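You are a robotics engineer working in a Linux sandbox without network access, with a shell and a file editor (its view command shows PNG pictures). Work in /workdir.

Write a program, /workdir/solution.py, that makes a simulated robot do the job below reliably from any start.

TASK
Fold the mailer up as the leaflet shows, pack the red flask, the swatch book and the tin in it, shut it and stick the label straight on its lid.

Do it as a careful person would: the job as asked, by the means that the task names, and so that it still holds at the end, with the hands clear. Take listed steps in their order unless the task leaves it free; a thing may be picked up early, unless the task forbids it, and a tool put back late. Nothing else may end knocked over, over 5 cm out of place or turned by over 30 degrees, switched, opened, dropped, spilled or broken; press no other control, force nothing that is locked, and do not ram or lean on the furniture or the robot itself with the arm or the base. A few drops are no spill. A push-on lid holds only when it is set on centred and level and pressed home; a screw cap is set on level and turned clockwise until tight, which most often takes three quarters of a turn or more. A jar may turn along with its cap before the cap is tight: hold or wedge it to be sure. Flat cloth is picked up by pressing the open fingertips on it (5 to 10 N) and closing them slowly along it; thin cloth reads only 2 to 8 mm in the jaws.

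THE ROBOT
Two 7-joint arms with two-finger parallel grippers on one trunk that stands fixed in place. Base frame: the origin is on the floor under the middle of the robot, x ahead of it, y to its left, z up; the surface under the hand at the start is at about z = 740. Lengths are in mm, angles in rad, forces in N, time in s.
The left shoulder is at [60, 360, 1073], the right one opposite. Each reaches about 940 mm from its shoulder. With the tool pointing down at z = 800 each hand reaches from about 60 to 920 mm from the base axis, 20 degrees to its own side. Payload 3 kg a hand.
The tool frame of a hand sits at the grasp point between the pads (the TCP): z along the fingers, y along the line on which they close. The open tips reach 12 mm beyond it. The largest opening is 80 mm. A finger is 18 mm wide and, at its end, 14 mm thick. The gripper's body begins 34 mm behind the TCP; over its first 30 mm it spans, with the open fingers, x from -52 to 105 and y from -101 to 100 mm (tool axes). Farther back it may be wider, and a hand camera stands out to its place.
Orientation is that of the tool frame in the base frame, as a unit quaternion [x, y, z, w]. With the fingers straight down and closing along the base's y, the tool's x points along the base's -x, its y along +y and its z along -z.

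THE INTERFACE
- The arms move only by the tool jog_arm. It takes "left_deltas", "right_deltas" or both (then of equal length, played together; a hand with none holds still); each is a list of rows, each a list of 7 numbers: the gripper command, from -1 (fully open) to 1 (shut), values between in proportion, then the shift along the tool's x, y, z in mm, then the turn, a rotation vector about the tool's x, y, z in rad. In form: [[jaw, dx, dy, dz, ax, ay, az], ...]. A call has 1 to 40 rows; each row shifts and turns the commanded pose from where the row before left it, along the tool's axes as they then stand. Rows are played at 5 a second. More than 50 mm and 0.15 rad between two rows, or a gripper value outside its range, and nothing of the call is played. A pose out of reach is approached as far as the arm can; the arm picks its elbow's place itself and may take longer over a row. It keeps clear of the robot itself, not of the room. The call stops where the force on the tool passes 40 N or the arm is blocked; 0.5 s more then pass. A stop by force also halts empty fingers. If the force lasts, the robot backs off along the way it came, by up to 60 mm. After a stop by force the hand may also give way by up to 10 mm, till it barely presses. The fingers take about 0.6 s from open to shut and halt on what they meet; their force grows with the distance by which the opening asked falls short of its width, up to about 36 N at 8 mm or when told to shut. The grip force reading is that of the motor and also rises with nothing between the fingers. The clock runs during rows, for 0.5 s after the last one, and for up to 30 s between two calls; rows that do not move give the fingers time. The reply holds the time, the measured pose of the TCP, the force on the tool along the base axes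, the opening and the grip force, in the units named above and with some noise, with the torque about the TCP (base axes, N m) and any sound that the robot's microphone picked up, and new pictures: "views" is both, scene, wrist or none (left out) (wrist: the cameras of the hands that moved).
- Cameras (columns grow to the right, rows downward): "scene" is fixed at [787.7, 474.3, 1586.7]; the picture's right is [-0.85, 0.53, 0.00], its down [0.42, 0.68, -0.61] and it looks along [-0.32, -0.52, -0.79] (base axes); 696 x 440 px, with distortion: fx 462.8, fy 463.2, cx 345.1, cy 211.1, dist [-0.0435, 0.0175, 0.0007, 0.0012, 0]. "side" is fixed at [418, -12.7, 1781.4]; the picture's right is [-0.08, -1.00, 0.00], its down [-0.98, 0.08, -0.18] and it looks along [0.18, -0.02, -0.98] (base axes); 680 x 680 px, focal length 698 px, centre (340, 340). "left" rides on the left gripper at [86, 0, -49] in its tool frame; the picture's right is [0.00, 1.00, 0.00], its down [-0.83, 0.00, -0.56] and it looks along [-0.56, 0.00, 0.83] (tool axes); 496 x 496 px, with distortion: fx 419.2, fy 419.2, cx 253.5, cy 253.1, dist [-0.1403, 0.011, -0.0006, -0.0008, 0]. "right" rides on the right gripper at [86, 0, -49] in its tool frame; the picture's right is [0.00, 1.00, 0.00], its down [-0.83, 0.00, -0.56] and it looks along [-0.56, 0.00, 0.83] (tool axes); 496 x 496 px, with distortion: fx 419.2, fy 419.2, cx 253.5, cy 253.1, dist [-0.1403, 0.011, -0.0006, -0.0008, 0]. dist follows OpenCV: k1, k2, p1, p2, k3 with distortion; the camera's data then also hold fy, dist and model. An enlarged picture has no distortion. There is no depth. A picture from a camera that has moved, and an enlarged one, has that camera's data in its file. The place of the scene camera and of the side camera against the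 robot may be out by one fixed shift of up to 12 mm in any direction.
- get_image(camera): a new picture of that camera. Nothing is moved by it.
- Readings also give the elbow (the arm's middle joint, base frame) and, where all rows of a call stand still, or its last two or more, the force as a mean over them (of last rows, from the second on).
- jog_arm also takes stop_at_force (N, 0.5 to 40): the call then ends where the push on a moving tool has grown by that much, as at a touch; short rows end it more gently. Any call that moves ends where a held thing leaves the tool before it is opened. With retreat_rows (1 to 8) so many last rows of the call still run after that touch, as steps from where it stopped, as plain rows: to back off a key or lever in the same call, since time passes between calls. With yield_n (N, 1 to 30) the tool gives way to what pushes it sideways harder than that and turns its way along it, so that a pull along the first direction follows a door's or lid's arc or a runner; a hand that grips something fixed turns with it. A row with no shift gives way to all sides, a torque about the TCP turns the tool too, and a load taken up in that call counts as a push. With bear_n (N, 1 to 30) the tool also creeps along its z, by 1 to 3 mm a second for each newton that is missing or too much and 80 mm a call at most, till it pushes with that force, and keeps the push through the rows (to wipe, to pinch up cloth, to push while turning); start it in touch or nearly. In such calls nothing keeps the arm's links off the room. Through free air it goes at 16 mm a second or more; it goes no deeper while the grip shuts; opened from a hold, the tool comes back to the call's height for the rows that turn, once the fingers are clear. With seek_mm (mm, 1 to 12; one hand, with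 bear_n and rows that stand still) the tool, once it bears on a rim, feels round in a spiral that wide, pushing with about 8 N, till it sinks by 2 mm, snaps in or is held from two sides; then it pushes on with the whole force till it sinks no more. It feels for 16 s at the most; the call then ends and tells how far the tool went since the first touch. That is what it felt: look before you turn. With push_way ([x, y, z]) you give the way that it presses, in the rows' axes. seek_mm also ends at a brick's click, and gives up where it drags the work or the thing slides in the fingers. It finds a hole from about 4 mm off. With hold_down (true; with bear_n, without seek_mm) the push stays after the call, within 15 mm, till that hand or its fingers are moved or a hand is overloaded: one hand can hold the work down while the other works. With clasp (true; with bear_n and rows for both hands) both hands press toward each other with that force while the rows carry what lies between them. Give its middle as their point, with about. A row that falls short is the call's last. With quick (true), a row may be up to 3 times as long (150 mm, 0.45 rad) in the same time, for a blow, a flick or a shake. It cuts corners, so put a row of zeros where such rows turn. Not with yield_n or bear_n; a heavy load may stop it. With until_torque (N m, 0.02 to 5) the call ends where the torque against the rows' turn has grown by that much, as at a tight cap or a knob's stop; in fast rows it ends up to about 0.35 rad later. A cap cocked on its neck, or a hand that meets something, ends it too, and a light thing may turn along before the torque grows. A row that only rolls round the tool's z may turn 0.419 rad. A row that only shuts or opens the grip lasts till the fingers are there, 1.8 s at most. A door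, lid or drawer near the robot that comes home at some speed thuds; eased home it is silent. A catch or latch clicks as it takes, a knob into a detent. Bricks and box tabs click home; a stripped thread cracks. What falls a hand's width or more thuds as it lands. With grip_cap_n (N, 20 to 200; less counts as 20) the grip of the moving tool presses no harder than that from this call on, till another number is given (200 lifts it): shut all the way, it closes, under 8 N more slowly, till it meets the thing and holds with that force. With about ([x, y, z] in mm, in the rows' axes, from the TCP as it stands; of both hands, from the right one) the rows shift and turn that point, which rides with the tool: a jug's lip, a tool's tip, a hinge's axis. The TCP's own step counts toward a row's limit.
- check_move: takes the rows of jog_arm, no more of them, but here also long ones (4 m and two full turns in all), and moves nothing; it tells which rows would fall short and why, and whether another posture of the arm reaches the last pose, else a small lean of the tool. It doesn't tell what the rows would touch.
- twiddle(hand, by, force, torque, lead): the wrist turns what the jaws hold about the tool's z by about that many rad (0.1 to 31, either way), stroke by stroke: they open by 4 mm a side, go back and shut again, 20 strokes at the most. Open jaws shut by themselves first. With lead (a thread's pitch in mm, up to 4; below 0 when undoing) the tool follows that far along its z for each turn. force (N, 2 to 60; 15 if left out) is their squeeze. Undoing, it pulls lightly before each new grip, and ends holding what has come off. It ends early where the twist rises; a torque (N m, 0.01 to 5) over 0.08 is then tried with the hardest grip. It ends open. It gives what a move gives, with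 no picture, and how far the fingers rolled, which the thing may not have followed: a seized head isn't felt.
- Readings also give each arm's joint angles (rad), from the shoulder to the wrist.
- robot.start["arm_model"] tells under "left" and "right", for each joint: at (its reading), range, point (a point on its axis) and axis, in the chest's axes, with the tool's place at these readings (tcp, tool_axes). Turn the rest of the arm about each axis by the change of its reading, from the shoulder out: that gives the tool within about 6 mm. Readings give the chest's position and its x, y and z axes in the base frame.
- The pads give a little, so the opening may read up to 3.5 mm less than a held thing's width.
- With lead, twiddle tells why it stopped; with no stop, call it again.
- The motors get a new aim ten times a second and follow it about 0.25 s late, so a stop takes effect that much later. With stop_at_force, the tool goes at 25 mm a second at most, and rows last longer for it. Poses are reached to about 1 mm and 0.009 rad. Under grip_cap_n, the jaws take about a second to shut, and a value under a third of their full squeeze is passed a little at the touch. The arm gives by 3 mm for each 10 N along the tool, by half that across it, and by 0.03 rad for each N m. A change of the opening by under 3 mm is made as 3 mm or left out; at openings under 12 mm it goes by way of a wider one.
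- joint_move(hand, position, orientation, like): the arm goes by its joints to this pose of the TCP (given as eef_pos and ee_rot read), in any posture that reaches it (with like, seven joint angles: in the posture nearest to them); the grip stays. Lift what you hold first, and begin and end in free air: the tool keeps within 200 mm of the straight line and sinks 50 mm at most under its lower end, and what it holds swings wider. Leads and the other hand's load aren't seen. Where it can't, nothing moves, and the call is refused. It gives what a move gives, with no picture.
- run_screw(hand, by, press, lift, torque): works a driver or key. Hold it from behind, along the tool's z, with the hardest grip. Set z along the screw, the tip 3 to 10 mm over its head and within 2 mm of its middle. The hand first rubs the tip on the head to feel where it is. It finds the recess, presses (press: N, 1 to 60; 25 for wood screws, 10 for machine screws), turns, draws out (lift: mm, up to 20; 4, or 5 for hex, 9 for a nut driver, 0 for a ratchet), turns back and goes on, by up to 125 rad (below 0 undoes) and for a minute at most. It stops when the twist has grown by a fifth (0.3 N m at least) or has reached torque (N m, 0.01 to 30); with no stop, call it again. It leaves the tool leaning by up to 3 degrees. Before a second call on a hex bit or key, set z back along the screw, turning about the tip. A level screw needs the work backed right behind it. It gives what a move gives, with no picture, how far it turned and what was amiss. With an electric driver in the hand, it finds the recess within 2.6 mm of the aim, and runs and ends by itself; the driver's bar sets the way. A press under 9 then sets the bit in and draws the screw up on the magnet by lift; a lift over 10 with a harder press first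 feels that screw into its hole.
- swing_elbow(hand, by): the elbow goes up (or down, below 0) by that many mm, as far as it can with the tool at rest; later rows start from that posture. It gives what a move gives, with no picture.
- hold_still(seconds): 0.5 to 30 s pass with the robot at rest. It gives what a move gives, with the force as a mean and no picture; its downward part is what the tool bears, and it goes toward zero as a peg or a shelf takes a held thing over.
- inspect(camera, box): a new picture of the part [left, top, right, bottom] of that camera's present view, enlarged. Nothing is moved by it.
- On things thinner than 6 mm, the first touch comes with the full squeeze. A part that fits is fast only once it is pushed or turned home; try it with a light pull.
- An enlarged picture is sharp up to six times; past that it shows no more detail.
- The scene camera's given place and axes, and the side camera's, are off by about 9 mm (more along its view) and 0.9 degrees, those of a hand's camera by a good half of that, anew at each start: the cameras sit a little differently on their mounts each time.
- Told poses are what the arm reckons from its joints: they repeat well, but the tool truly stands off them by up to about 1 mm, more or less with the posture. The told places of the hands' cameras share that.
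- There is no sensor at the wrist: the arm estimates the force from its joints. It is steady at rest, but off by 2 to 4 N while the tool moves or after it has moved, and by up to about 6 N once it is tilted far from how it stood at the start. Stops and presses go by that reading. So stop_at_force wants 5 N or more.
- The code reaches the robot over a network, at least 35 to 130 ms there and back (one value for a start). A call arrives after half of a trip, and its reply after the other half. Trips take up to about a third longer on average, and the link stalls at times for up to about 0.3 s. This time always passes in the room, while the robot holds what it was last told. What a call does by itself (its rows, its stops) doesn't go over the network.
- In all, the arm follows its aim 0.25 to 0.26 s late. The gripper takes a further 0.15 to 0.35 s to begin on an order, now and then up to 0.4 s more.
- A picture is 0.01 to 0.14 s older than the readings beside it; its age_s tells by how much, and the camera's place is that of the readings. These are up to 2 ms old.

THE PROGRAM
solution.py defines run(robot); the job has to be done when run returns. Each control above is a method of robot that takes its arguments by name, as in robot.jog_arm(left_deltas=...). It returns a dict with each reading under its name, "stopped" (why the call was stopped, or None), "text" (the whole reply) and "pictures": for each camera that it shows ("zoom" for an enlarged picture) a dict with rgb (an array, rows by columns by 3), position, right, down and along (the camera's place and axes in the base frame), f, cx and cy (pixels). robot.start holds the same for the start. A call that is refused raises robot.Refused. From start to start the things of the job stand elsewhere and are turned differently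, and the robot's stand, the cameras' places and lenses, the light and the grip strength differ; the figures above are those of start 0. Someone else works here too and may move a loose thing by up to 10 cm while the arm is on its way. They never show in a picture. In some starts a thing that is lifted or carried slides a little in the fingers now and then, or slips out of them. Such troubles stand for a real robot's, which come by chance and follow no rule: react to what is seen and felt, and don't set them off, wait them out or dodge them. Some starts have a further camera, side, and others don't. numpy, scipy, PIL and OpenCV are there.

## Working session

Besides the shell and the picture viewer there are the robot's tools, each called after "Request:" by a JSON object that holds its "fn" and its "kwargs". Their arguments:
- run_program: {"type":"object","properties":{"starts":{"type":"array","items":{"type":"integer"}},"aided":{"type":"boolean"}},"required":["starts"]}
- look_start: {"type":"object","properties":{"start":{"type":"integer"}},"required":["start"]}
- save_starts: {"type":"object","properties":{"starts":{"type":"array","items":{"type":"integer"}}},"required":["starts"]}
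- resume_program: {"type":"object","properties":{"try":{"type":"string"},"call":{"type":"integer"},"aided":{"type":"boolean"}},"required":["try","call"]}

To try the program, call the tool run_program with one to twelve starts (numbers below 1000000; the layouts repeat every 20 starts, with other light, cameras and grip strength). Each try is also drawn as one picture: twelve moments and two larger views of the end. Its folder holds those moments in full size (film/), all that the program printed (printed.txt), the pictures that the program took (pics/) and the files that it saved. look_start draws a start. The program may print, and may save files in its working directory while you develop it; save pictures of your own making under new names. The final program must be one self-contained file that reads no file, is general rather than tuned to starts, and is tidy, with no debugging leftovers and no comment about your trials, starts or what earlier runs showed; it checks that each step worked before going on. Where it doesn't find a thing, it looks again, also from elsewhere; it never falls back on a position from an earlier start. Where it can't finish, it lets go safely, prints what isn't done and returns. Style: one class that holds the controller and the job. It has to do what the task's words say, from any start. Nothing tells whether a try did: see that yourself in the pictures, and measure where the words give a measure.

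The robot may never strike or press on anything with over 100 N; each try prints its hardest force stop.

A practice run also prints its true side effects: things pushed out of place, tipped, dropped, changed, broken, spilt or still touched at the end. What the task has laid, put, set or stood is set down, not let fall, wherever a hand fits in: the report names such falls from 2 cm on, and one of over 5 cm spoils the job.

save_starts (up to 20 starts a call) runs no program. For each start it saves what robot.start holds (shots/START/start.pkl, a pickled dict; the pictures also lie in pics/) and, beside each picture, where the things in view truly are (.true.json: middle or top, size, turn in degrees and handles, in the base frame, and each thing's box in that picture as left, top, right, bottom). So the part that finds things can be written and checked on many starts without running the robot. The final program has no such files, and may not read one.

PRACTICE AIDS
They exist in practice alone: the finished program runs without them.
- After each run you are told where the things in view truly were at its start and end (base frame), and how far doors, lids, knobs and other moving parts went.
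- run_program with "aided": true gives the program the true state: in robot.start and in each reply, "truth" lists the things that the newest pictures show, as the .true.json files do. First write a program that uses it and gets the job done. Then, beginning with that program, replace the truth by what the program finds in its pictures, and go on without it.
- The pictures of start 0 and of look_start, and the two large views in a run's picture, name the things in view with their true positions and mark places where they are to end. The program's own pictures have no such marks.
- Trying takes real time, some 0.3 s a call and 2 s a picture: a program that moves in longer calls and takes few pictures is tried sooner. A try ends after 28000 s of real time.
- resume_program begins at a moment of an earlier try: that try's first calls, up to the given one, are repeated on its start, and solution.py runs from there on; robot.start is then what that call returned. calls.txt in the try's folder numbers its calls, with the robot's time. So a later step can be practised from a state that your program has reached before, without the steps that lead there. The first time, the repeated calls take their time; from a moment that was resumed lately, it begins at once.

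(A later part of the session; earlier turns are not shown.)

```bash
cd /workdir; cat src/80_fold.py src/90_job.py
```

```text
    # ------------------------------------------------------------------ front and back wall

    def front_postures(self):
        """The holding and the lifting hand, X, and the lifter's rotation, for the front wall."""
        frame, options = on_table(*self.place), []
        for lean, tilt, lifter, x, side in itertools.product((0, 12, -12), (2, 7), HANDS, (28, -28), (1, -1)):
            rotation = turn("x", -tilt) @ upright(toward(side), lean)
            hold = [frame @ floor_press(x, 46, z, 90, 30) for z in (70, 17)]
            lift = [frame @ front_finger(x, rotation, y, z)
                    for y, z in ((-140, 70), (-118, 0), (-89, 42), (-56, 41), (-26, 27))]
            if tilt < 5 and apply(lift[1], grid((-9, 9), (-54, 54), (TIP,)))[:, 0].min() < ROBOT_FRONT:
                continue
            gap = self.rehearse((OTHER[lifter], hold), (lifter, lift))
            cost = (5 * max(0, 30 - gap) + abs(lean) + 3 * tilt
                    + sum(self.crowding(hand_discs(tool, 80)) for tool in (hold[1], lift[1])) / 10)
            if gap > 3:
                options.append((cost, lifter, x, rotation, hold, lift))
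        for _, lifter, x, rotation, hold, lift in sorted(options, key=lambda option: option[0]):
            if self.in_reach((OTHER[lifter], hold), (lifter, lift)):
                return OTHER[lifter], lifter, x, rotation
        raise RuntimeError("the front wall is out of reach")

    def find_edge(self, hand, touch, way):
        """Feels for the table, and then for an edge of the card along Y in that way.

        touch is the pose that is expected to meet both; returns the shift that makes it do so.
        """
        outside = pose((0, -8 * way, 0)) @ touch
        self.work(hand, raised(outside, 8), mm=12)
        height = 5.1 - self.feel(hand, raised(outside, 4), (0, 0, -1))
        self.work(hand, raised(outside, height + 0.5), wait=1)
        along = self.feel(hand, pose((0, -4 * way, height)) @ touch, (0, way, 0)) - 4
        return pose((0, way * along, height))

    def fold_front(self):
        """One hand holds the floor down; the other lifts the front wall by its edge and overbends it."""
        def at(y, z):
            return shift @ front_finger(x, rotation, y, z)

        def arc(angle, radius):
            return at(-56.5 - radius * cos(angle), radius * sin(angle))

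        def hold(z):
            return floor_press(x, 46, z, 90, 30)

        scan = {"front": range(0, 100, 10)}
        self.look(*HANDS, scan=scan)
        self.make_room(shifted(discs(FRONT_ZONE), self.place))
        self.park(*HANDS)
        (holder, lifter, x, rotation), shift = self.front_postures(), pose((0, 0, 0.5))
        self.approach(holder, hold(70), 80)
        self.approach(lifter, at(-140, 70), 80)
        self.work(holder, hold(23), mm=15)
        self.work(holder, hold(10.3), mm=2, wait=1)
        if self.angles["front"] < 12:
            shift = self.find_edge(lifter, front_finger(x, rotation, -111.5, 0), 1)
            self.work(lifter, [arc(a, 53.5 + a / 100) for a in np.arange(0, 53, 2.5)], wait=5)
            self.work(lifter, [arc(a, 54) for a in range(48, 24, -4)] + [arc(20, 57), arc(16, 62)], wait=1)
        self.work(lifter, [at(-117, 8), at(-108, 8)], mm=15)
        self.work(lifter, [arc(a, np.interp(a, (12, 45, 90), (51, 46, 41))) for a in range(15, 141, 5)], wait=2)
        self.dwell(8)
        self.work(lifter, [arc(a, 41) for a in range(130, 79, -10)] + [at(-100, 42), at(-140, 70)])
        self.work(holder, hold(70), mm=20)
        self.park(lifter)
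        self.angles["front"] = 80
        self.look(holder, lifter, scan=scan)
        if self.angles["front"] < 60:
            raise RuntimeError("the front wall isn't up")

    def take_hold(self, hand, side):
        """Grips the front wall near its end on that side."""
        top = -56.5 - 28 * cos(self.angles["front"])
        self.approach(hand, wall_grip(side, top, 130, 88), 50)
        self.work(hand, wall_grip(side, top, 36), mm=15)
        self.work(hand, [(wall_grip(side, -57.7, 36), 20)], mm=3)
        if not 1.5 < self.grip(hand, 0) < 5:
            raise RuntimeError("the front wall isn't in the fingers")
        self.angles["front"] = 88

    def let_go(self, hand):
        self.grip(hand, 40)
        self.move(hand, raised(self.aim[hand], 50), mm=15)

    def is_at(self, place):
        return np.linalg.norm((place - self.place)[:2]) + 2 * abs(wrap(place[2] - self.place[2])) < 5

    def bring(self, goal, zone, holds):
        """Carries the mailer to a goal with room in a zone, in the first of the holds (hand, side) that can."""
        way = self.way_to(goal)
        self.make_room(np.vstack([*shifted(self.card_discs(3), way), shifted(zone, goal)[0]]))
        self.park(*HANDS)
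        for hand, side in holds:
            path = [on_table(*place) @ wall_grip(side, -57.7, 39) for place in [self.place, *way]]
            if self.rehearse((hand, path)) > 20 and self.in_reach((hand, path[::2])):
                break
        else:
            raise RuntimeError("the mailer can't be carried there")
        self.take_hold(hand, side)
        if not self.is_at(goal):
            path = [on_table(*place) @ wall_grip(side, -57.7, 39) for place in [self.place, *way]]
            self.move(hand, path, mm=15, rad=0.08, loaded=True)
            self.place = np.r_[goal[:2], wrap(goal[2])]
            self.work(hand, wall_grip(side, -57.7, 36), mm=2, wait=1)
        return hand

    def fold_back(self):
        """Lifts the lid by its edge, raises the back wall under it in two goes and overbends it."""
        scan = {"back": range(0, 100, 10), "lid": range(-20, 50, 10), "front": range(50, 100, 10)}
        if self.troubled:
            self.look(*HANDS, scan=scan)
        self.park(*HANDS)
        lifter, goal = self.plan_back()
        holder, side = OTHER[lifter], SIDE[lifter]
        if self.is_at(goal):
            self.make_room(shifted(discs(BACK_ZONE), goal))
        else:
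            holds = sorted(itertools.product(HANDS, (-1, 1)),
                           key=lambda hold: hold[1] * SIDE[hold[0]] * sin(self.place[2] / 2 + goal[2] / 2))
            self.let_go(self.bring(goal, discs(BACK_ZONE), holds))
            self.look(self.last_hand, OTHER[self.last_hand], scan=scan)
        self.park(holder)
        self.approach(lifter, raised(tuck_edge(side, 0, 0, 0, -12), 60), 0)
        self.approach(holder, back_hold(-25, 100), 80)
        self.work(holder, [back_hold(-15, 50), back_hold(-15, 30), back_hold(-36, 23)], mm=12)
        self.work(holder, back_hold(-36, 9.5), mm=2, wait=1)
        if self.angles["back"] + self.angles["lid"] < 10:
            shift = self.find_edge(lifter, tuck_edge(side, 0, 0, 0, 0), -1)
            keys = ramp([(0, 0, 0, 1.3), (4, 4, 1.4, 1.3), (7, 8, 3, 1.8), (7, 38, 5, 1.3), (3, 16, 2, 1.3)], (6, 3, 8, 4))
            path = [shift @ tuck_edge(side, *key) for key in keys]
            self.work(lifter, path[:17], wait=2)
            self.work(lifter, path[17:] + [raised(tuck_edge(side, 0, 0, 0, -12), 43)])
        if self.angles["back"] < 25:
            self.work(lifter, [behind_lid(290, 36, 20), lid_swing(6, 222), lid_swing(6, 214),
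                               *map(lid_swing, (8, 10, 13, 16, 20, 25, *range(30, 103, 6)))], wait=2)
            self.work(lifter, [lid_swing(a, 198) for a in range(96, 40, -8)] + [behind_lid(240, 110, 20)])
        self.work(lifter, behind_lid(240, 30))
        self.work(lifter, [behind_lid(y, z) for y, z in ((190, 12), (136, 10), (115, 27), (88, 41), (68, 46))], mm=15)
        self.work(lifter, [back_push(a) for a in np.linspace(85, 155, 18)], wait=2)
        self.dwell(12)
        self.work(lifter, [back_push(a) for a in range(140, 79, -10)] + [behind_lid(150, 46), behind_lid(220, 60)], wait=2)
        self.work(holder, back_hold(-36, 30), mm=10)
        self.work(holder, [back_hold(-15, 32), back_hold(-20, 70), back_hold(-60, 120)])
        self.angles.update(back=84, lid=-12, front=70)
        self.park(holder)
        self.look(lifter, holder, scan=scan)
        if self.angles["back"] < 72:
            raise RuntimeError("the back wall isn't up")

    # ------------------------------------------------------------------ ears and sides

    def hold_for(self, hand, zone):
        """Has the other hand hold the mailer where this one has room in a zone."""
        self.bring(self.place_for(zone), zone, [(OTHER[hand], -SIDE[hand])])

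    def fold_ear(self, hand, end):
        side, name = SIDE[hand], "back" if end > 0 else "front"
        radius = 66 if end > 0 else 42

        def push(angle, **options):
            return ear_push(side, end, self.angles[name], angle, **options)[0]

        start = push(0, gap=6, radius=radius)
        if self.aim[hand][2, 3] > TABLE + 120:
            self.travel(hand, on_table(*self.place) @ raised(start, 50), 80)
        self.work(hand, [raised(start, 50), start], mm=30)
        self.work(hand, [push(0, gap=6)] + [push(a) for a in np.linspace(0, 140, 21)], mm=10, wait=2)
        self.dwell(8)
        self.work(hand, [push(a) for a in np.linspace(140, 65, 7)] + [push(65, gap=12), raised(push(65, gap=12), 50)])
        self.angles[f"{hand} {name} ear"] = 82

    def fold_ears(self, hand, zone=EAR_ZONE):
        """Folds in both ears on a hand's side; the other hand is left holding the mailer."""
        ears = {f"{hand} front ear": -1, f"{hand} back ear": 1}
        scan = {ear: range(0, 91, 15) for ear in ears}
        if self.troubled:
            self.look(*HANDS, scan=scan)
        self.hold_for(hand, discs(zone, SIDE[hand]))
        for _ in range(3):
            self.look(hand, scan=scan)
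            open_ears = [end for ear, end in ears.items() if self.angles[ear] < 55]
            if not open_ears:
                return
            for end in open_ears:
                self.fold_ear(hand, end)
        raise RuntimeError(f"the {hand} ears aren't in")

    def roll_over(self, hand):
        """Tips the box onto the side flap of this hand, which breaks that flap's first crease."""
        holder, side = OTHER[hand], SIDE[hand]
        hinge = on_table(*self.place) @ pose((side * 93, 0, 1.5))
        held = np.linalg.inv(hinge) @ self.aim[holder]

        def tipped(angle):
            return raised(hinge @ pose(rotation=turn("y", side * angle)) @ held, min(2.5, angle / 2))

        self.park(hand)
        self.move(holder, [tipped(a) for a in np.linspace(0, 62, 16)[1:]], wait=15, loaded=True)
        self.move(holder, [tipped(a) for a in (*np.linspace(62, 4, 15), 2, 1, 0)], wait=2, loaded=True)
        self.angles[hand + " wall"] = 27

    def roll_in(self, hand):
        """Raises the outer wall, and rolls the lining over the ears and down inside."""
        side = SIDE[hand]
        self.travel(hand, on_table(*self.place) @ inner_finger(side, (235, 0, 130), 0)[0], 0)
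        self.work(hand, flap_edge(side, 22, -14, 15), mm=25)
        keys = ramp([(22, -14, 15), (24, 2, 18), (40, 3, 22), (70, 3, 22)], (4, 5, 7))
        self.work(hand, [flap_edge(side, *key) for key in keys], wait=1)
        keys = ramp([(70, 3, 3, 35, 0), (90, 8, 6, 35, 20), (90, 25, 8, 35, 56), (90, 58, 8, 38, 56)], (5, 6, 6))
        self.work(hand, [flap_face(side, *key) for key in keys[:11]], mm=8, wait=2)
        self.work(hand, [flap_face(side, *key) for key in keys[11:]], mm=8, wait=2)
        for key in ((102, 46, 56, 22), (98, 36, 48, 20), (96, 34, 42, 8), (96.5, 31, 34, -4), (97, 27, 28, -8),
                    (96.5, 24, 22, -5), (95.5, 22, 16, -1), (94.5, 21, 11, 3), (94, 21, 8, 4)):
            self.work(hand, flap_pinch(side, *key), mm=3, rad=0.06, wait=1)

    def latch(self, hand):
        """Squeezes the rolled side and presses it down with the palm until its tabs click."""
        def astride(z):
            return pose((SIDE[hand] * 89.2, 0, z), upright(-90))

        self.clicked = False
        self.work(hand, astride(30), 7.5, wait=5)
        for z in (22, 18, 15, 12, 11):
            if not self.clicked:
                self.work(hand, astride(z), mm=1.6, wait=2)
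        self.work(hand, astride(27), mm=4)
        self.grip(hand, 30)
        self.work(hand, astride(110), mm=25)
        if not self.clicked:
            raise RuntimeError(f"the {hand} side didn't latch")
        self.angles.update({hand + " wall": 90, hand + " top": 82, hand + " lining": 97, "back": 88})

    def fold_side(self, hand):
        self.fold_ears(hand, SIDE_ZONE)
        if self.angles[hand + " wall"] < 15:
            self.roll_over(hand)
            self.look(hand, scan={hand + " wall": range(0, 50, 10)})
        self.roll_in(hand)
        self.latch(hand)

    # ------------------------------------------------------------------ the job

    def attempt(self, step, *arguments):
        """Runs a step; where it goes wrong, clears the hands and has it start over from what it sees."""
        self.troubled = False
        for tries_left in reversed(range(self.tries)):
            try:
                return step(*arguments)
            except RuntimeError as trouble:
                self.report(trouble)
                self.withdraw()
                self.troubled = True
                if not tries_left:
                    raise

    @staticmethod
    def report(trouble):
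        print("Trouble:", trouble)

    def fold_left_ears(self):
        self.fold_ears("left")
        self.hand_over("right")

    def fold_right_side(self):
        self.fold_side("right")
        self.hand_over("left")

    def fold_left_side(self):
        self.fold_side("left")
        self.park("left")
        goal, grip = self.place_for(discs(CLOSING_ZONE)), np.linalg.inv(on_table(*self.place)) @ self.aim["right"]
        way = self.way_to(goal)
        if max(depth for name, depth in self.overlaps(shifted(self.card_discs(3), way).reshape(-1, 4)).items()) < 0:
            self.move("right", [raised(on_table(*p) @ grip, 3) for p in [self.place, *way]], mm=15, rad=0.08, loaded=True)
            self.place = goal
            self.work("right", grip, mm=2, wait=1)
        self.let_go("right")

    def hand_over(self, holder):
        self.let_go(holder)
        self.look(holder, OTHER[holder])

    def steps(self):
        return [("finding the things", self.survey), ("the front wall", self.fold_front),
                ("the back wall", self.fold_back), ("the left ears", self.fold_left_ears),
                ("the right side", self.fold_right_side), ("the left side", self.fold_left_side),
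                ("the right wing", self.fold_right_wing), ("the left wing and the tuck", self.fold_left_wing_and_tuck),
                *((f"packing the {name}", lambda name=name: self.pack(name)) for name in ITEMS),
                ("shutting the lid", self.shut), ("the label", self.stick_label)]

    def run(self):
        steps = self.steps()
        for index, (_, step) in enumerate(steps):
            try:
                self.attempt(step)
            except (RuntimeError, self.robot.Refused):
                self.withdraw()
                print("Not done:", ", ".join(name for name, _ in steps[index:]))
                return
        print("The mailer is folded, packed, shut and labelled.")


def run(robot):
    MailerJob(robot).run()
```

```bash
cd /workdir; cat src/30_model.py src/40_zones.py src/60_see.py
```

```text
def panel_frames(angles):
    """Where each panel is moved to, in the mailer's frame, by the creases' angles."""
    frames = {"floor": np.eye(4)}
    for name in CREASES:
        parent, (x, y), (dx, dy), _ = PANELS[name]
        rotation, hinge = spin(np.radians(angles[name]) * vec(dy, -dx, 0)), vec(x, y, CARD / 2)
        frames[name] = frames[parent] @ pose(hinge - rotation @ hinge, rotation)
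    return np.array(list(frames.values()))


def sample_panels():
    """The panels' corners and points along their edges: rows of panel, point and edge direction."""
    corners, edges = [], []
    for index, (_, _, _, outline) in enumerate(PANELS.values()):
        ring = np.array(outline, float)
        for a, b in zip(ring, np.roll(ring, -1, axis=0)):
            length = np.linalg.norm(b - a)
            count = int(length / 5) + 1
            for z in (0, CARD):
                corners.append((index, *a, z))
                edges += [(index, *(a + (b - a) * (k + 0.5) / count), z, *(b - a) / length, 0)
                          for k in range(count)]
    return np.array(corners), np.array(edges)


CREASES = list(PANELS)[1:]
CORNERS, EDGES = sample_panels()


def placed(samples, place, angles, along=0):
    """Samples of the panels in the base frame, moved by along in their edges' direction."""
    frames = (on_table(*place) @ panel_frames(angles))[samples[:, 0].astype(int)]
    points = samples[:, 1:4] + along * samples[:, -3:]
    return np.einsum("nij,nj->ni", frames[:, :3, :3], points) + frames[:, :3, 3]


def project(camera, points):
    """Pixels of points for a camera given as (pose, focal length)."""
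    frame, focal = camera
    local = (np.asarray(points, float) - frame[:3, 3]) @ frame[:3, :3]
    return CANVAS / 2 + focal * local[..., :2] / np.maximum(local[..., 2:], 15)


def fill_hull(mask, pixels, scale=1):
    corners = np.round(16 * ((pixels + 0.5) * scale - 0.5)).astype(np.int32)
    cv2.fillConvexPoly(mask, cv2.convexHull(corners), 1, cv2.LINE_8, 4)


def silhouette(camera, place, angles, scale):
    pixels = project(camera, placed(CORNERS, place, angles))
    mask = np.zeros((int(CANVAS * scale),) * 2, np.uint8)
    for part in np.split(pixels, np.flatnonzero(np.diff(CORNERS[:, 0])) + 1):
        fill_hull(mask, part, scale)
    return mask


def pick_pixels(image, pixels, outside=0, how=cv2.INTER_LINEAR):
    pixels = np.asarray(pixels, np.float32)
    return cv2.remap(image, pixels[..., 0], pixels[..., 1], how, borderValue=outside)


def seen_from_above(image, camera, frame, half_x, half_y, step, outside=0):
    """The picture laid on the plane of frame: rows along its x, columns along its y."""
    x, y = np.meshgrid(np.arange(-half_x, half_x + step / 2, step),
                       np.arange(-half_y, half_y + step / 2, step), indexing="ij")
    return pick_pixels(image, project(camera, apply(frame, np.dstack([x, y, 0 * x]))), outside)



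# The map of the table.
CELL, MAP_HALF, MAP_FRAME = 5, (500, 750), on_table(550, 0, 0)
MAP = np.dstack(np.meshgrid(np.arange(50, 1051, CELL), np.arange(-750, 751, CELL), TABLE, indexing="ij"))

# Zones that the mailer or the hands take up: X from and to, Y from and to, and the lowest height.
BLANK = [(-143, 143, -112, 112, 0), (-211, 211, -58, 58, 0), (-128, 128, 112, 215, 0), (-78, 78, 215, 270, 0)]
FRONT_ZONE = BLANK + [(-45, 45, -232, -112, 0)]
BACK_ZONE = [(-22, 22, 270, 425, 0), (-110, 110, 130, 400, 30), (-105, 105, -175, -20, 30)]
CARRY_ZONE = [(-80, 80, -160, 45, 55), (-170, 170, -75, -40, 55)]
EAR_ZONE = [(140, 245, 30, 95, 0), (80, 300, -175, 90, 30)]
SIDE_ZONE = EAR_ZONE + [(200, 255, -20, 20, 0), (95, 345, -125, 50, 30), (95, 300, 50, 125, 30)]
CLOSING_ZONE = [(-460, -95, -110, 110, 40), (-460, 460, -45, 195, 85)]


def footprint(name):
    """The rectangle that a thing stands on, and its height; the label's is that of its feeder."""
    if name == "label":
        return -62, 62, -38, 106, 80
    return -ITEMS[name][0], ITEMS[name][0], -ITEMS[name][1], ITEMS[name][1], 20


def discs(zone, side=1):
    """Discs (x, y, height, radius) that cover a zone, mirrored to that side."""
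    def middles(low, high):
        count = int((high - low) / 25) + 1
        return low + (np.arange(count) + 0.5) * (high - low) / count

    return np.array([(side * x, y, z, 13) for x0, x1, y0, y1, z in zone
                     for x in middles(x0, x1) for y in middles(y0, y1)])


def shifted(spots, places):
    """The discs as they lie for each of many places (x, y, yaw)."""
    x, y, yaw = np.reshape(places, (-1, 3)).T[..., None]
    u, v, height, radius = spots.T
    return np.stack(np.broadcast_arrays(x + cos(yaw) * u - sin(yaw) * v, y + sin(yaw) * u + cos(yaw) * v,
                                        height, radius), axis=-1).astype(np.float32)


def grid(*axes):
    return np.stack(np.meshgrid(*axes), axis=-1).reshape(-1, len(axes)).astype(float)


def hand_discs(tool, opening):
    """Discs that cover the fingers, body and camera of a hand."""
    parts = [(0, sign * (opening / 2 + 8), z, 10) for sign in (-1, 1) for z in (2, -16)]
    parts += [(0, y, -58, 24) for y in np.linspace(-80, 80, 7)] + [(90, 0, -66, 20), (-40, 0, -64, 18)]
    parts += [(0, 0, z, 52) for z in (-130, -190, -250)]
    points, radii = apply(tool, np.array(parts)[:, :3]), np.array(parts)[:, 3]
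    return np.column_stack([points[:, :2], points[:, 2] - TABLE - radii, radii])

    # ------------------------------------------------------------------ seeing the mailer

    def snap(self, hand):
        """A picture from a hand, undistorted and balanced so that the table is grey."""
        shot = self.call("get_image", camera=hand)["pictures"][hand]
        focal = shot["f"]
        lens = np.array([[focal, 0, shot["cx"]], [0, shot.get("fy", focal), shot["cy"]], [0, 0, 1]])
        plain = np.array([[focal, 0, CANVAS / 2], [0, focal, CANVAS / 2], [0, 0, 1]])
        maps = cv2.initUndistortRectifyMap(lens, np.array(shot.get("dist", np.zeros(5)), float), None,
                                           plain, (CANVAS, CANVAS), cv2.CV_32FC1)
        raw = shot["rgb"].astype(np.float32)
        if hand not in self.tint:
            light = raw[raw[..., 1] >= np.median(raw[..., 1])] + 1
            self.tint[hand] = np.median(light / light[:, 1:2], axis=0)
        raw /= self.tint[hand] * np.percentile(raw[..., 1], 80)
        rgb = cv2.remap(raw, *maps, cv2.INTER_LINEAR, borderMode=cv2.BORDER_REPLICATE)
        red, green, blue = cv2.split(rgb)
        axes = np.column_stack([shot[k] for k in ("right", "down", "along")])
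        view = {"hand": hand, "rgb": rgb, "focal": focal, "told": pose(shot["position"], spin(rotvec(axes))),
                "card": (red - blue) / (red + blue + 0.1) / CARD_HUE}
        hidden = 1 - cv2.remap(np.ones(raw.shape[:2], np.uint8), *maps, cv2.INTER_NEAREST)
        self.hide_robot(view, hidden)
        view["hidden"] = cv2.dilate(hidden, np.ones((7, 7), np.uint8))
        view["card"][cv2.blur(red - 1.9 * green, (3, 3)) > 0.05] = 0
        return view

    def camera(self, view, mount=None):
        mount = self.mount[view["hand"]] if mount is None else mount
        return view["told"] @ pose(mount[:3], spin(np.radians(mount[3:]))), view["focal"]

    def hide_robot(self, view, mask):
        """Marks the parts of a picture that show the fingers or the other arm."""
        camera, other = self.camera(view), OTHER[view["hand"]]
        for hand in HANDS:
            gap = self.state[hand + "_opening"] / 2
            for sign in (-1, 1):
                finger = [(x, sign * (gap + y), z) for x in (-12, 12)
                          for y, z in ((-2, 14), (17, 14), (-2, -40), (30, -40))]
                corners = apply(self.measured(hand), finger)
                if np.all((corners - camera[0][:3, 3]) @ camera[0][:3, 2] > 15):
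                    fill_hull(mask, project(camera, corners))
        middles, radii = self.balls(other, self.joints(other))
        depths = (middles - camera[0][:3, 3]) @ camera[0][:3, 2]
        for pixel, depth, radius in zip(project(camera, middles), depths, radii):
            if depth > radius:
                cv2.circle(mask, tuple(int(v) for v in pixel), int(1.15 * camera[1] * radius / depth), 1, -1)

    def overlap(self, views, place, angles):
        """How well the mailer, so placed and folded, covers what is card and nothing else."""
        total = 0.0
        for view in views:
            if "votes" not in view:
                votes = (np.clip(view["card"], 0.25, 0.75) - 0.5) * 4 * (1 - view["hidden"])
                view["votes"] = cv2.resize(votes, None, fx=0.5, fy=0.5, interpolation=cv2.INTER_AREA)
            total += float((view["votes"] * silhouette(self.camera(view), place, angles, 0.5)).sum())
        return total

    def match_edges(self, view, camera, place, angles, reach):
        """Points on the mailer's outline, their normals, and how far out along them the card ends."""
        pixels = project(camera, placed(EDGES, place, angles))
        way = project(camera, placed(EDGES, place, angles, 1)) - pixels
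        normals = way[:, ::-1] * (1, -1) / (np.linalg.norm(way, axis=1, keepdims=True) + 1e-9)
        probes = pixels[:, None] + normals[:, None] * vec(-3.5, -2, -0.7, 0.7, 2, 3.5)[:, None]
        inside = pick_pixels(silhouette(camera, place, angles, 3), 3 * probes + 1, how=cv2.INTER_NEAREST)
        flip = (inside == (0, 0, 0, 1, 1, 1)).all(axis=1)
        normals[flip] *= -1
        usable = flip | (inside == (1, 1, 1, 0, 0, 0)).all(axis=1)
        usable &= (np.linalg.norm(way, axis=1) > 0.3) & (pick_pixels(view["hidden"], probes, 1).max(axis=1) == 0)
        index = np.flatnonzero(usable)
        if not len(index):
            return index, normals[index], pixels[index], np.zeros(0)
        steps = np.arange(-reach - 2, reach + 2.1, 0.5)
        lines = pixels[index, None] + normals[index, None] * steps[:, None]
        card = pick_pixels(view["card"], lines) - 0.5
        ends = (card[:, 4:-5] > 0) & (card[:, 5:-4] <= 0) & (card[:, :-9] > 0.15) & (card[:, 9:] < -0.1)
        ends &= pick_pixels(view["hidden"], lines, 1)[:, 9:] == 0
        found = steps[4:-5] + 0.5 * card[:, 4:-5] / np.maximum(card[:, 4:-5] - card[:, 5:-4], 1e-6)
        found = np.where(ends, found, 999)
        return index, normals[index], pixels[index], found[np.arange(len(index)), np.abs(found).argmin(axis=1)]

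    def fit(self, views, slack, reaches=(12, 8, 5, 3, 3), calibrate=False):
        """Fits the mailer's outline to the pictures; returns the share of it that was found.

        slack tells how far each crease may be off.  To calibrate fits the cameras' mounts too.
        """
        def unpack(x):
            return x[:3], dict(zip(CREASES, x[3:-12])), dict(zip(HANDS, x[-12:].reshape(2, 6)))

        def residuals(x):
            place, angles, mounts = unpack(x)
            return np.concatenate([
                ((project(self.camera(v, mounts[v["hand"]]), placed(EDGES[index], place, angles))
                  - pixels) * normals).sum(axis=1) - found
                for v, (index, normals, pixels, found) in zip(views, matches)])

        prior = np.r_[self.place, list(self.angles.values()), self.mount["left"], self.mount["right"]]
        spread = np.r_[20, 20, 8, [slack.get(c, 0) for c in CREASES], calibrate * np.tile([4, 4, 4, .4, .4, .4], 2)]
        free, x = np.flatnonzero(spread), prior.copy()
        for reach in reaches:
            place, angles, mounts = unpack(x)
            matches = [self.match_edges(v, self.camera(v, mounts[v["hand"]]), place, angles, reach) for v in views]
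            error = residuals(x)
            slopes = np.column_stack([(residuals(x + 0.05 * np.eye(len(x))[k]) - error) / 0.05 for k in free])
            step = np.zeros(len(free))
            for _ in range(5):
                weights = (np.abs(error) < 99) / (1 + ((error + slopes @ step) / (0.25 * reach)) ** 2) / 3
                step = -np.linalg.solve((slopes.T * weights) @ slopes + np.diag(spread[free] ** -2.0),
                                        (slopes.T * weights) @ error + (x - prior)[free] / spread[free] ** 2)
            x[free] += step
        self.place, self.angles, self.mount = unpack(x)
        return np.sum(np.abs(error + slopes @ step) < 1.5) / max(len(error), 60)

    def find_blank(self, views):
        """Searches the whole table for the flat blank; returns how much of it was seen."""
        step, middle, half = 6, on_table(500, 0, 0), (600, 780)
        votes = sum(seen_from_above((np.clip(v["card"], 0.25, 0.75) - 0.5) * 4 * (1 - v["hidden"]),
                                    self.camera(v), middle, *half, step) for v in views).clip(-1, 1)
        best = (-1, None)
        for yaw in range(0, 360, 6):
            shape = np.zeros((101, 101), np.uint8)
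            corners = placed(CORNERS, (0, 0, yaw), dict.fromkeys(CREASES, 0))[:, 1::-1] / step + 50
            for panel in range(len(PANELS)):
                fill_hull(shape, corners[CORNERS[:, 0] == panel])
            pattern = 1.5 * shape - 0.5 * cv2.dilate(shape, np.ones((7, 7), np.uint8))
            scores = cv2.matchTemplate(votes.astype(np.float32), pattern.astype(np.float32), cv2.TM_CCORR)
            _, score, _, (column, row) = cv2.minMaxLoc(scores / np.abs(pattern).sum())
            if score > best[0]:
                best = (score, vec(500 - half[0] + (row + 50) * step, (column + 50) * step - half[1], wrap(yaw)))
        self.place = best[1]
        return best[0]

    def search(self, views, scan):
        """The place, and the angles of the creases to scan, with which the mailer covers the card best."""
        place, angles = self.place.copy(), dict(self.angles)
        best = self.overlap(views, place, angles)
        for size in (32, 16, 8, 4, 2):
            moves = [(sign * size * move, {}) for move in np.diag([1, 1, 0.4]) for sign in (-1, 1)]
            moves += [(0, {crease: angle}) for crease, choices in scan.items() for angle in choices]
            for _ in range(6):
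                before = best
                for shift, change in moves:
                    score = self.overlap(views, place + shift, {**angles, **change})
                    if score > best + 6:
                        best, place, angles = score, place + shift, {**angles, **change}
                if best == before:
                    break
        return place, angles

    def outlooks(self, hand, target, slant, distance, turns):
        """Yields a picture from each of these directions that the hand can take up."""
        for offset in turns:
            goal = viewpoint(target, 180 + SIDE[hand] * offset, slant, distance)
            if self.rehearse((hand, [goal])) > 25 and self.in_reach((hand, [goal])):
                self.travel(hand, goal)
                yield self.snap(hand)

    def look(self, *hands, scan=None):
        """Finds anew where the mailer lies and how it is folded; scan lists angles to try for creases."""
        scan, views = scan or {}, []
        points = placed(CORNERS, self.place, self.angles)
        target = (points.min(axis=0) + points.max(axis=0)) / 2 * (1, 1, 0.7) + (0, 0, 0.3 * TABLE)
        sources = itertools.cycle([self.outlooks(h, target, 30, 440, (65, 125, 95, 30)) for h in hands])
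        for _ in range(4 * len(hands)):
            views += itertools.islice(next(sources), 1)
            if len(views) < 2:
                continue
            before = self.place, self.angles
            self.place, self.angles = self.search(views[-2:], scan)
            slack = {c: 12 if c in scan else 1.5 + 0.03 * abs(a) for c, a in self.angles.items()}
            if self.fit(views[-2:], slack, (8, 5, 3, 3)) > 0.5:
                return
            self.place, self.angles = before
        raise RuntimeError("the mailer isn't seen as expected")

    def approach(self, hand, goal, opening=None):
        """Travels to a pose in the mailer's frame and makes sure that the mailer is still there."""
        goal, opening = goal if isinstance(goal, tuple) else (goal, opening)
        self.travel(hand, on_table(*self.place) @ goal, opening)
        views, before = [self.snap(hand)], self.place
        place, _ = self.search(views, {})
        gain = self.overlap(views, place, self.angles) - self.overlap(views, before, self.angles)
        if gain > 1500 and np.linalg.norm((place - before) * (1, 1, 2)) > 10:
            self.look(hand)
            if np.linalg.norm((self.place - before) * (1, 1, 2)) > 15:
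                raise RuntimeError("the mailer was moved")
            self.travel(hand, on_table(*self.place) @ goal)
```

```bash
cd /workdir; cat src/65_things.py src/70_plan.py src/75_items.py
```

```text
    # ------------------------------------------------------------------ seeing the other things

    def spot(self, name, view, around, half, lift=0):
        """Looks for a thing within half of a point; returns its likeness and its x, y and yaw."""
        colour, height, _ = LOOKS[name]
        image = colour(view["rgb"])
        plain = float(np.median(image))
        image[view["hidden"] > 0] = plain
        place, yaws = vec(*around[:2], 0), np.arange(0, 180 if name == "swatch book" else 360, 8)
        for reach, step in ((half, 3), ((5, 5), 0.5)):
            patch = seen_from_above(cv2.GaussianBlur(image, (0, 0), step / 3), self.camera(view),
                                    raised(on_table(*place[:2], 0), height + lift),
                                    *(np.add(reach, 68) // step * step), step, plain)
            likeness, offset, yaw = best_match(name, patch, [0] if name == "tin" else yaws, step)
            place, yaws = vec(*(place[:2] + offset), yaw), yaw + np.arange(-5, 5.1, 0.5)
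        return likeness, place

    def find_things(self, views, names):
        """Searches the whole table for these things; returns the names of those it didn't find."""
        missed = []
        for name in names:
            likeness, place = max((self.spot(name, v, (520, -200 * SIDE[v["hand"]]), (360, 450)) for v in views),
                                  key=lambda match: match[0])
            if likeness > LIKE:
                self.things[name] = place
            else:
                missed.append(name)
        return missed

    def map_table(self, views):
        """Finds the table's front edge, and the room around all that is neither table nor of the job."""
        free = self.cells(self.place, BLANK, 14)
        for view in views:
            red, green, blue = cv2.split(cv2.GaussianBlur(view["rgb"], (0, 0), 1.5))
            slope = np.hypot(*np.gradient(np.log(green + 0.1)))
            plain = (slope < 0.016) & (np.abs(red - blue) < 0.15 * green) & (green > 0.4) & (view["hidden"] == 0)
            labels, _ = ndimage.label(ndimage.binary_opening(plain, iterations=2))
            sizes = np.bincount(labels.ravel()) * (np.arange(labels.max() + 1) > 0)
            table = ndimage.binary_dilation((sizes > 0.2 * sizes.max())[labels], iterations=3)
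            free |= seen_from_above(table.astype(np.uint8), self.camera(view), MAP_FRAME, *MAP_HALF, CELL) > 0
        self.edge = MAP[np.argmax(free.mean(axis=1) > 0.45), 0, 0]
        for name, place in self.things.items():
            free |= self.cells(place, [footprint(name)], 50 if name == "label" else 25)
        free |= (MAP[..., 0] < self.edge + 15)
        labels, _ = ndimage.label(~free)
        free |= (np.bincount(labels.ravel()) < 40)[labels]
        self.room = ndimage.distance_transform_edt(free) * CELL

    @staticmethod
    def cells(place, zone, margin):
        """The cells of the map that lie in a zone of rectangles, or within margin of it."""
        x, y, _ = np.moveaxis(apply(np.linalg.inv(on_table(*place)), MAP), 2, 0)
        return np.any([(x > x0 - margin) & (x < x1 + margin) & (y > y0 - margin) & (y < y1 + margin)
                       for x0, x1, y0, y1, _ in zone], axis=0)

    def overview(self, shift=0):
        """A picture from each hand, from high over its half of the table."""
        for hand in (self.last_hand, OTHER[self.last_hand]):
            self.travel(hand, viewpoint((490 + shift, -260 * SIDE[hand], TABLE), 180, 15, 620))
        return [self.snap(hand) for hand in HANDS]

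    def locate(self, names, views=None):
        """Finds these things on the table, from elsewhere too where it has to."""
        for shift in (0, 150, 70):
            names = self.find_things(views or self.overview(shift), names)
            views = None
            if not names:
                return
        raise RuntimeError("not found: " + ", ".join(names))

    def survey(self):
        """Finds the blank, uses it to calibrate the hands' cameras, and maps the table."""
        views = self.overview()
        if self.find_blank(views) < 0.6 and self.find_blank(views := self.overview(120)) < 0.6:
            raise RuntimeError("the mailer isn't found")
        middle, close = apply(on_table(*self.place), (0, 70, 0)), []
        self.park("right")
        for hand in HANDS:
            close += itertools.islice(self.outlooks(hand, middle, 15, 440, (100, -35, 60, 0)), 2)
            self.park(hand)
        self.mount = {hand: np.zeros(6) for hand in HANDS}
        self.fit(views + close, {}, (16, 12, 8, 5, 3, 3), calibrate=True)
        if min(self.fit([view], {}, (3,)) for view in close) < 0.5 or self.fit(close, {}, (3, 3)) < 0.65:
            raise RuntimeError("the pictures of the mailer don't agree")
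        self.locate(LOOKS, views)
        self.map_table(views + close)

    # ------------------------------------------------------------------ planning

    def card_discs(self, every=5):
        """Discs along the edges of the mailer as it is folded now, in its own frame."""
        points = placed(EDGES[EDGES[:, 3] == 0][::every], (0, 0, 0), self.angles) - (0, 0, TABLE)
        return np.column_stack([points, np.full(len(points), 4)])

    def overlaps(self, spots):
        """For each set of discs: how deep they reach into each thing and into all that is fixed."""
        x, y, height, radius = np.moveaxis(spots, -1, 0)
        rows, columns = (np.clip(np.rint((v - MAP[0, 0, k]) / CELL), 0, MAP.shape[k] - 1).astype(int)
                         for k, v in enumerate((x, y)))
        depths = {"fixed": np.where(height < 280, radius - self.room[rows, columns], -99).max(axis=-1)}
        for name, (px, py, yaw) in self.things.items():
            x0, x1, y0, y1, top = footprint(name)
            u, v = cos(yaw) * (x - px) + sin(yaw) * (y - py), cos(yaw) * (y - py) - sin(yaw) * (x - px)
            apart = np.hypot(u - u.clip(x0, x1), v - v.clip(y0, y1))
            apart = np.hypot(u, v) - x1 if name == "tin" else apart
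            depths[name] = np.where(height < top, radius - apart, -99).max(axis=-1)
        return depths

    def crowding(self, spots, item_cost=120):
        """What it costs to take up each set of discs: little for items, which can be put aside."""
        return sum(item_cost * (depth > -4) if name in ITEMS else 3 * (depth + 12).clip(0) ** 2
                   for name, depth in self.overlaps(spots).items())

    def overhang(self, places, points, margin):
        """What it costs that these points of the mailer come near the table's front edge."""
        x = shifted(np.array([(*point, 0, 0) for point in points]), places)[..., 0].min(axis=1)
        return 3 * (self.edge + margin - x).clip(0) ** 2

    def rate_places(self, zone, yaws, ideal):
        """Places on the table, and what each costs for work in a zone."""
        places = np.vstack([grid(np.arange(380, 641, 12), np.arange(-160, 261, 12), yaws), self.place])
        places[-1, 2] = np.clip(ideal[2] + wrap(self.place[2] - ideal[2]), min(yaws), max(yaws))
        way = np.linalg.norm((places - self.place)[:, :2], axis=1) + 2 * np.abs(wrap(places[:, 2] - self.place[2]))
        costs = (self.crowding(shifted(np.vstack([zone, self.card_discs(8)]), places))
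                 + self.overhang(places, grid((-93, 93), (-57, 57)), 25)
                 + 0.005 * (((places - ideal) * (1, 0.7, 4)) ** 2).sum(axis=1) + 0.3 * way + 20 * (way > 4))
        return places, costs

    def places_for_back(self):
        """Hands to raise the back wall with and places of the mailer for it, the best first."""
        options = []
        for hand in HANDS:
            ideal = vec(470, -50 * SIDE[hand], -90 - 42 * SIDE[hand])
            places, costs = self.rate_places(discs(BACK_ZONE), ideal[2] + np.arange(-32, 33, 8), ideal)
            options += zip(costs, itertools.repeat(hand), places)
        return [option[1:] for option in sorted(options, key=lambda option: option[0])]

    def plan_back(self):
        """The best of those in which both arms reach and keep clear of each other."""
        failed = []
        for hand, place in self.places_for_back():
            if any(np.abs((place - other) * (1, 1, 4)).max() < 28 for other in failed):
                continue
            frame = on_table(*place)
            hold = [frame @ back_hold(-25, 100), frame @ back_hold(-36, 17)]
            lift = [tuck_edge(SIDE[hand], 0, 0, 0, -12), lid_swing(6, 222), *map(lid_swing, (35, 70, 88, 102, 50)),
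                    behind_lid(240, 30), behind_lid(136, 10), back_push(100), back_push(155)]
            legs = (OTHER[hand], hold), (hand, [frame @ tool for tool in lift])
            if self.rehearse(*legs) > 28 and self.in_reach(*legs):
                return hand, place
            failed.append(place)
        raise RuntimeError("there is no place for raising the back wall")

    def place_for(self, zone):
        """Where the mailer has to lie, with its lid away from the robot, for work in a zone."""
        places, costs = self.rate_places(zone, [-90], (520, 30, -90))
        return places[costs.argmin()]

    def way_to(self, goal):
        """Places along which the mailer gets to the goal, by way of one bend at the most."""
        goal = np.r_[goal[:2], self.place[2] + wrap(goal[2] - self.place[2])]
        spots = np.vstack([self.card_discs(8), discs(CARRY_ZONE)[::2]])
        bends = np.array([self.place + part * (goal - self.place) for part in (0.5, 0.15, 0.85)])
        bends = (bends[:, None] + grid((0, -60, 60), (0, -60, 60, 120), (0, -30, 30))).reshape(-1, 3)
        ways = np.array([ramp([self.place, bend, goal], (10, 10)) for bend in bends])
        costs = self.crowding(shifted(spots, ways), 0) + self.overhang(ways, [(0, 0)], 50)
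        lengths = np.linalg.norm(np.diff(ways, axis=1) * (1, 1, 3), axis=2).sum(axis=1)
        swept = self.crowding(shifted(spots, ways).reshape(len(ways), -1, 4))
        return ways[(costs.reshape(len(ways), -1).mean(axis=1) + swept + 0.3 * lengths).argmin()]

    def make_room(self, spots):
        """Puts aside the items that lie under these discs."""
        spots = spots.reshape(-1, 4)
        for _ in range(5):
            blocking = [name for name, depth in self.overlaps(spots).items() if name in ITEMS and depth > -3]
            if not blocking:
                return
            self.attempt(self.put_aside, max(blocking, key=lambda name: self.things[name][1]), spots)
        raise RuntimeError("there is no room on the table")

    # ------------------------------------------------------------------ handling the items

    def grasps(self, name, place):
        """Costs and poses of the ways for the left hand to take an item that lies at a place."""
        options = []
        for angle in range(0, 360, 30 if name == "tin" else 180):
            ahead = 0 if name == "tin" else 12
            tool = (on_table(*place[:2], place[2] + 90 + angle)
                    @ pose((ahead, 0, GRASP_HEIGHT[name]), upright(0)))
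            spots = hand_discs(tool, 2 * ITEMS[name][0] + 14)
            depths = self.overlaps(spots)
            cost = sum((0.5 if other in ITEMS else 3) * max(depth + 6, 0) ** 2
                       for other, depth in depths.items() if other != name)
            dead = heading(tool[:3, 3] - self.arms["left"]["points"][0]) + 45 * SIDE["left"]
            cost += 20 * max(0, 30 - abs(wrap(heading(tool[:3, 0]) - dead))) + 3 * self.card_clash(spots) ** 2
            options.append((cost + 15 * (name == "red flask" and angle > 0)
                            + 0.05 * abs(wrap(heading(tool[:3, 0]) - 160)), tool))
        return sorted(options, key=lambda option: option[0])

    def card_clash(self, spots):
        """How deep these discs reach into the panels of the mailer that stand up."""
        card = shifted(self.card_discs(1), self.place)[0]
        apart = np.linalg.norm(spots[:, None, :2] - card[:, :2], axis=2) - spots[:, 3:] - 4
        return max(0, -np.where(card[:, 2] > spots[:, 2:3].clip(6), apart, 0).min())

    def pick_up(self, name):
        """Takes an item just off the table; returns where it lies in the tool's frame."""
        width = 2 * ITEMS[name][0]
        self.park("right")
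        for _ in range(4):
            tool = self.grasps(name, self.things[name])[0][1]
            if self.distance("left", raised(tool, 85)) > 3:
                self.travel("left", raised(tool, 85), width + 14)
            likeness, place = self.spot(name, self.snap("left"), self.things[name], (30, 30))
            if likeness < LIKE:
                self.locate([name])
                self.park("right")
                continue
            moved, self.things[name] = np.linalg.norm((place - self.things[name])[:2]), place
            if moved < 8:
                break
        else:
            raise RuntimeError(f"the {name} isn't seen well")
        tool = min((t for _, t in self.grasps(name, place)), key=lambda t: -t[:3, 0] @ tool[:3, 0])
        self.move("left", raised(tool, 28), width + 14, mm=20)
        self.move("left", tool, mm=8, wait=1)
        if abs(self.grip("left", 0) - width) > 5:
            raise RuntimeError(f"the {name} isn't in the fingers")
        self.carry(name, [raised(tool, 26)], 8)
        return np.linalg.inv(tool) @ on_table(*place)

    def carry(self, name, path, mm):
        """Moves an item along a path and checks that it is still held."""
        self.move("left", path, mm=mm, wait=1, loaded=True)
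        if abs(self.state["left_opening"] - 2 * ITEMS[name][0]) > 5:
            raise RuntimeError(f"the {name} slipped")

    def low_route(self, goal):
        """A level way for the left hand from where it is to above or below a pose."""
        height = self.aim["left"][2, 3]
        return [raised(p, height - p[2, 3]) for p in self.route("left", self.aim["left"], goal)]

    def put_aside(self, name, spots):
        """Moves an item to a free place, away from these discs and from where the mailer will be."""
        others = {other: place for other, place in self.things.items() if other != name}
        tool = self.grasps(name, self.things[name])[0][1]
        held = np.linalg.inv(tool) @ on_table(*self.things[name])
        places = grid(np.arange(self.edge + 45, 800, 15), np.arange(60, 560, 15), (180, 150, 120, 90))
        own = np.vstack([hand_discs(pose((0, 0, TABLE + 19), upright(0)), 70),
                         discs([(-58, 34, -26, 26, 0)])])
        self.things, kept = others, self.things
        costs = self.crowding(shifted(own, places), 3000)
        self.things = kept
        for zone, weight in ((spots, 3), (self.future_discs(), 0.15)):
            tree = cKDTree(zone[zone[:, 2] < 20, :2])
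            apart = tree.query(shifted(own[own[:, 2] < 20], places)[..., :2])[0].min(axis=1)
            costs += weight * (42 - apart).clip(0) ** 2
        costs += 0.3 * np.linalg.norm(places[:, :2] - tool[:2, 3], axis=1) + 0.2 * (180 - places[:, 2])
        costs += 5 * (np.linalg.norm(places[:, :2] - (60, 360), axis=1) - 700).clip(0)
        costs += 5 * (330 - places[:, 0]).clip(0)
        x, y, yaw = places[costs.argmin()]
        held = self.pick_up(name)
        goal = pose((x, y, TABLE + GRASP_HEIGHT[name]), upright(yaw))
        self.carry(name, self.low_route(goal), 25)
        self.carry(name, [raised(goal, 6)], 8)
        self.move("left", goal, mm=2, wait=1)
        self.grip("left", 2 * ITEMS[name][0] + 14)
        self.move("left", raised(goal, 85), mm=20)
        lies = goal @ held
        self.things[name] = vec(*lies[:2, 3], heading(lies[:3, 0]))

    def future_discs(self):
        """Where the mailer and the hands are likely to need the table later on."""
        flaps = discs([(-211, 211, -62, 66, 0)])
        zones = [shifted(discs(BLANK), self.place)]
        if self.angles["back"] < 45:
            zones.append(shifted(discs(BLANK + BACK_ZONE), self.places_for_back()[0][1]))
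        for side in (-1, 1):
            zone = discs(SIDE_ZONE, side)
            zones.append(shifted(np.vstack([zone, flaps]), self.place_for(zone)))
        return np.hstack(zones)[0]

    def lies_in_box(self, name):
        """Looks into the box; returns the item's X, Y and yaw there, or None."""
        frame = on_table(*self.place)
        self.travel("left", frame @ viewpoint((0, 0, 20), -90, 8, 330))
        likeness, place = self.spot(name, self.snap("left"), self.place, (75, 75), CARD)
        inside = np.r_[apply(np.linalg.inv(frame), (*place[:2], 0))[:2], place[2] - self.place[2]]
        if likeness > LIKE - 0.1 and abs(inside[0]) < 72 and abs(inside[1]) < 35:
            return inside
        return None

    def pack(self, name):
        """Lays an item in its place in the box."""
        def over(x, z, y=-12):
            return frame @ pose((x, y, z), upright(-90))

        self.look(*HANDS)
        frame, (x, z), width = on_table(*self.place), PLACE_IN_BOX[name], 2 * ITEMS[name][0]
        self.pick_up(name)
        self.things.pop(name)
        try:
            start = np.linalg.inv(frame) @ self.aim["left"]
            beside = over(min(start[0, 3], -230), 45, start[1, 3])
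            self.carry(name, self.low_route(beside) + self.low_route(over(-230, 45, -50))[-1:], 25)
            self.carry(name, [over(-200, 100, -50), over(x, 100, -50), over(x, 100), over(x, 82)], 25)
            self.carry(name, [over(x, z)], 6)
        except RuntimeError:
            self.withdraw()
            self.locate([name])
            raise
        self.grip("left", width + 6)
        if name == "swatch book":
            self.move("left", [(over(x - (w - width - 6) / 2, z), w) for w in np.linspace(width + 6, 64, 8)], wait=3)
            self.move("left", over(x - 13, 50), mm=10)
            self.move("left", over(-1, 50, -8), 0, wait=3)
            self.move("left", over(-1, z, -8), mm=6)
            self.move("left", [(over(w / 8 - 1, z, -8), w) for w in np.linspace(0, 32, 8)], wait=3)
            x = 3
        self.move("left", [over(x, 50), over(x, 100), over(x, 110, -50)])
        if self.lies_in_box(name) is None:
            self.locate([name])
            raise RuntimeError(f"the {name} isn't in the box")
```

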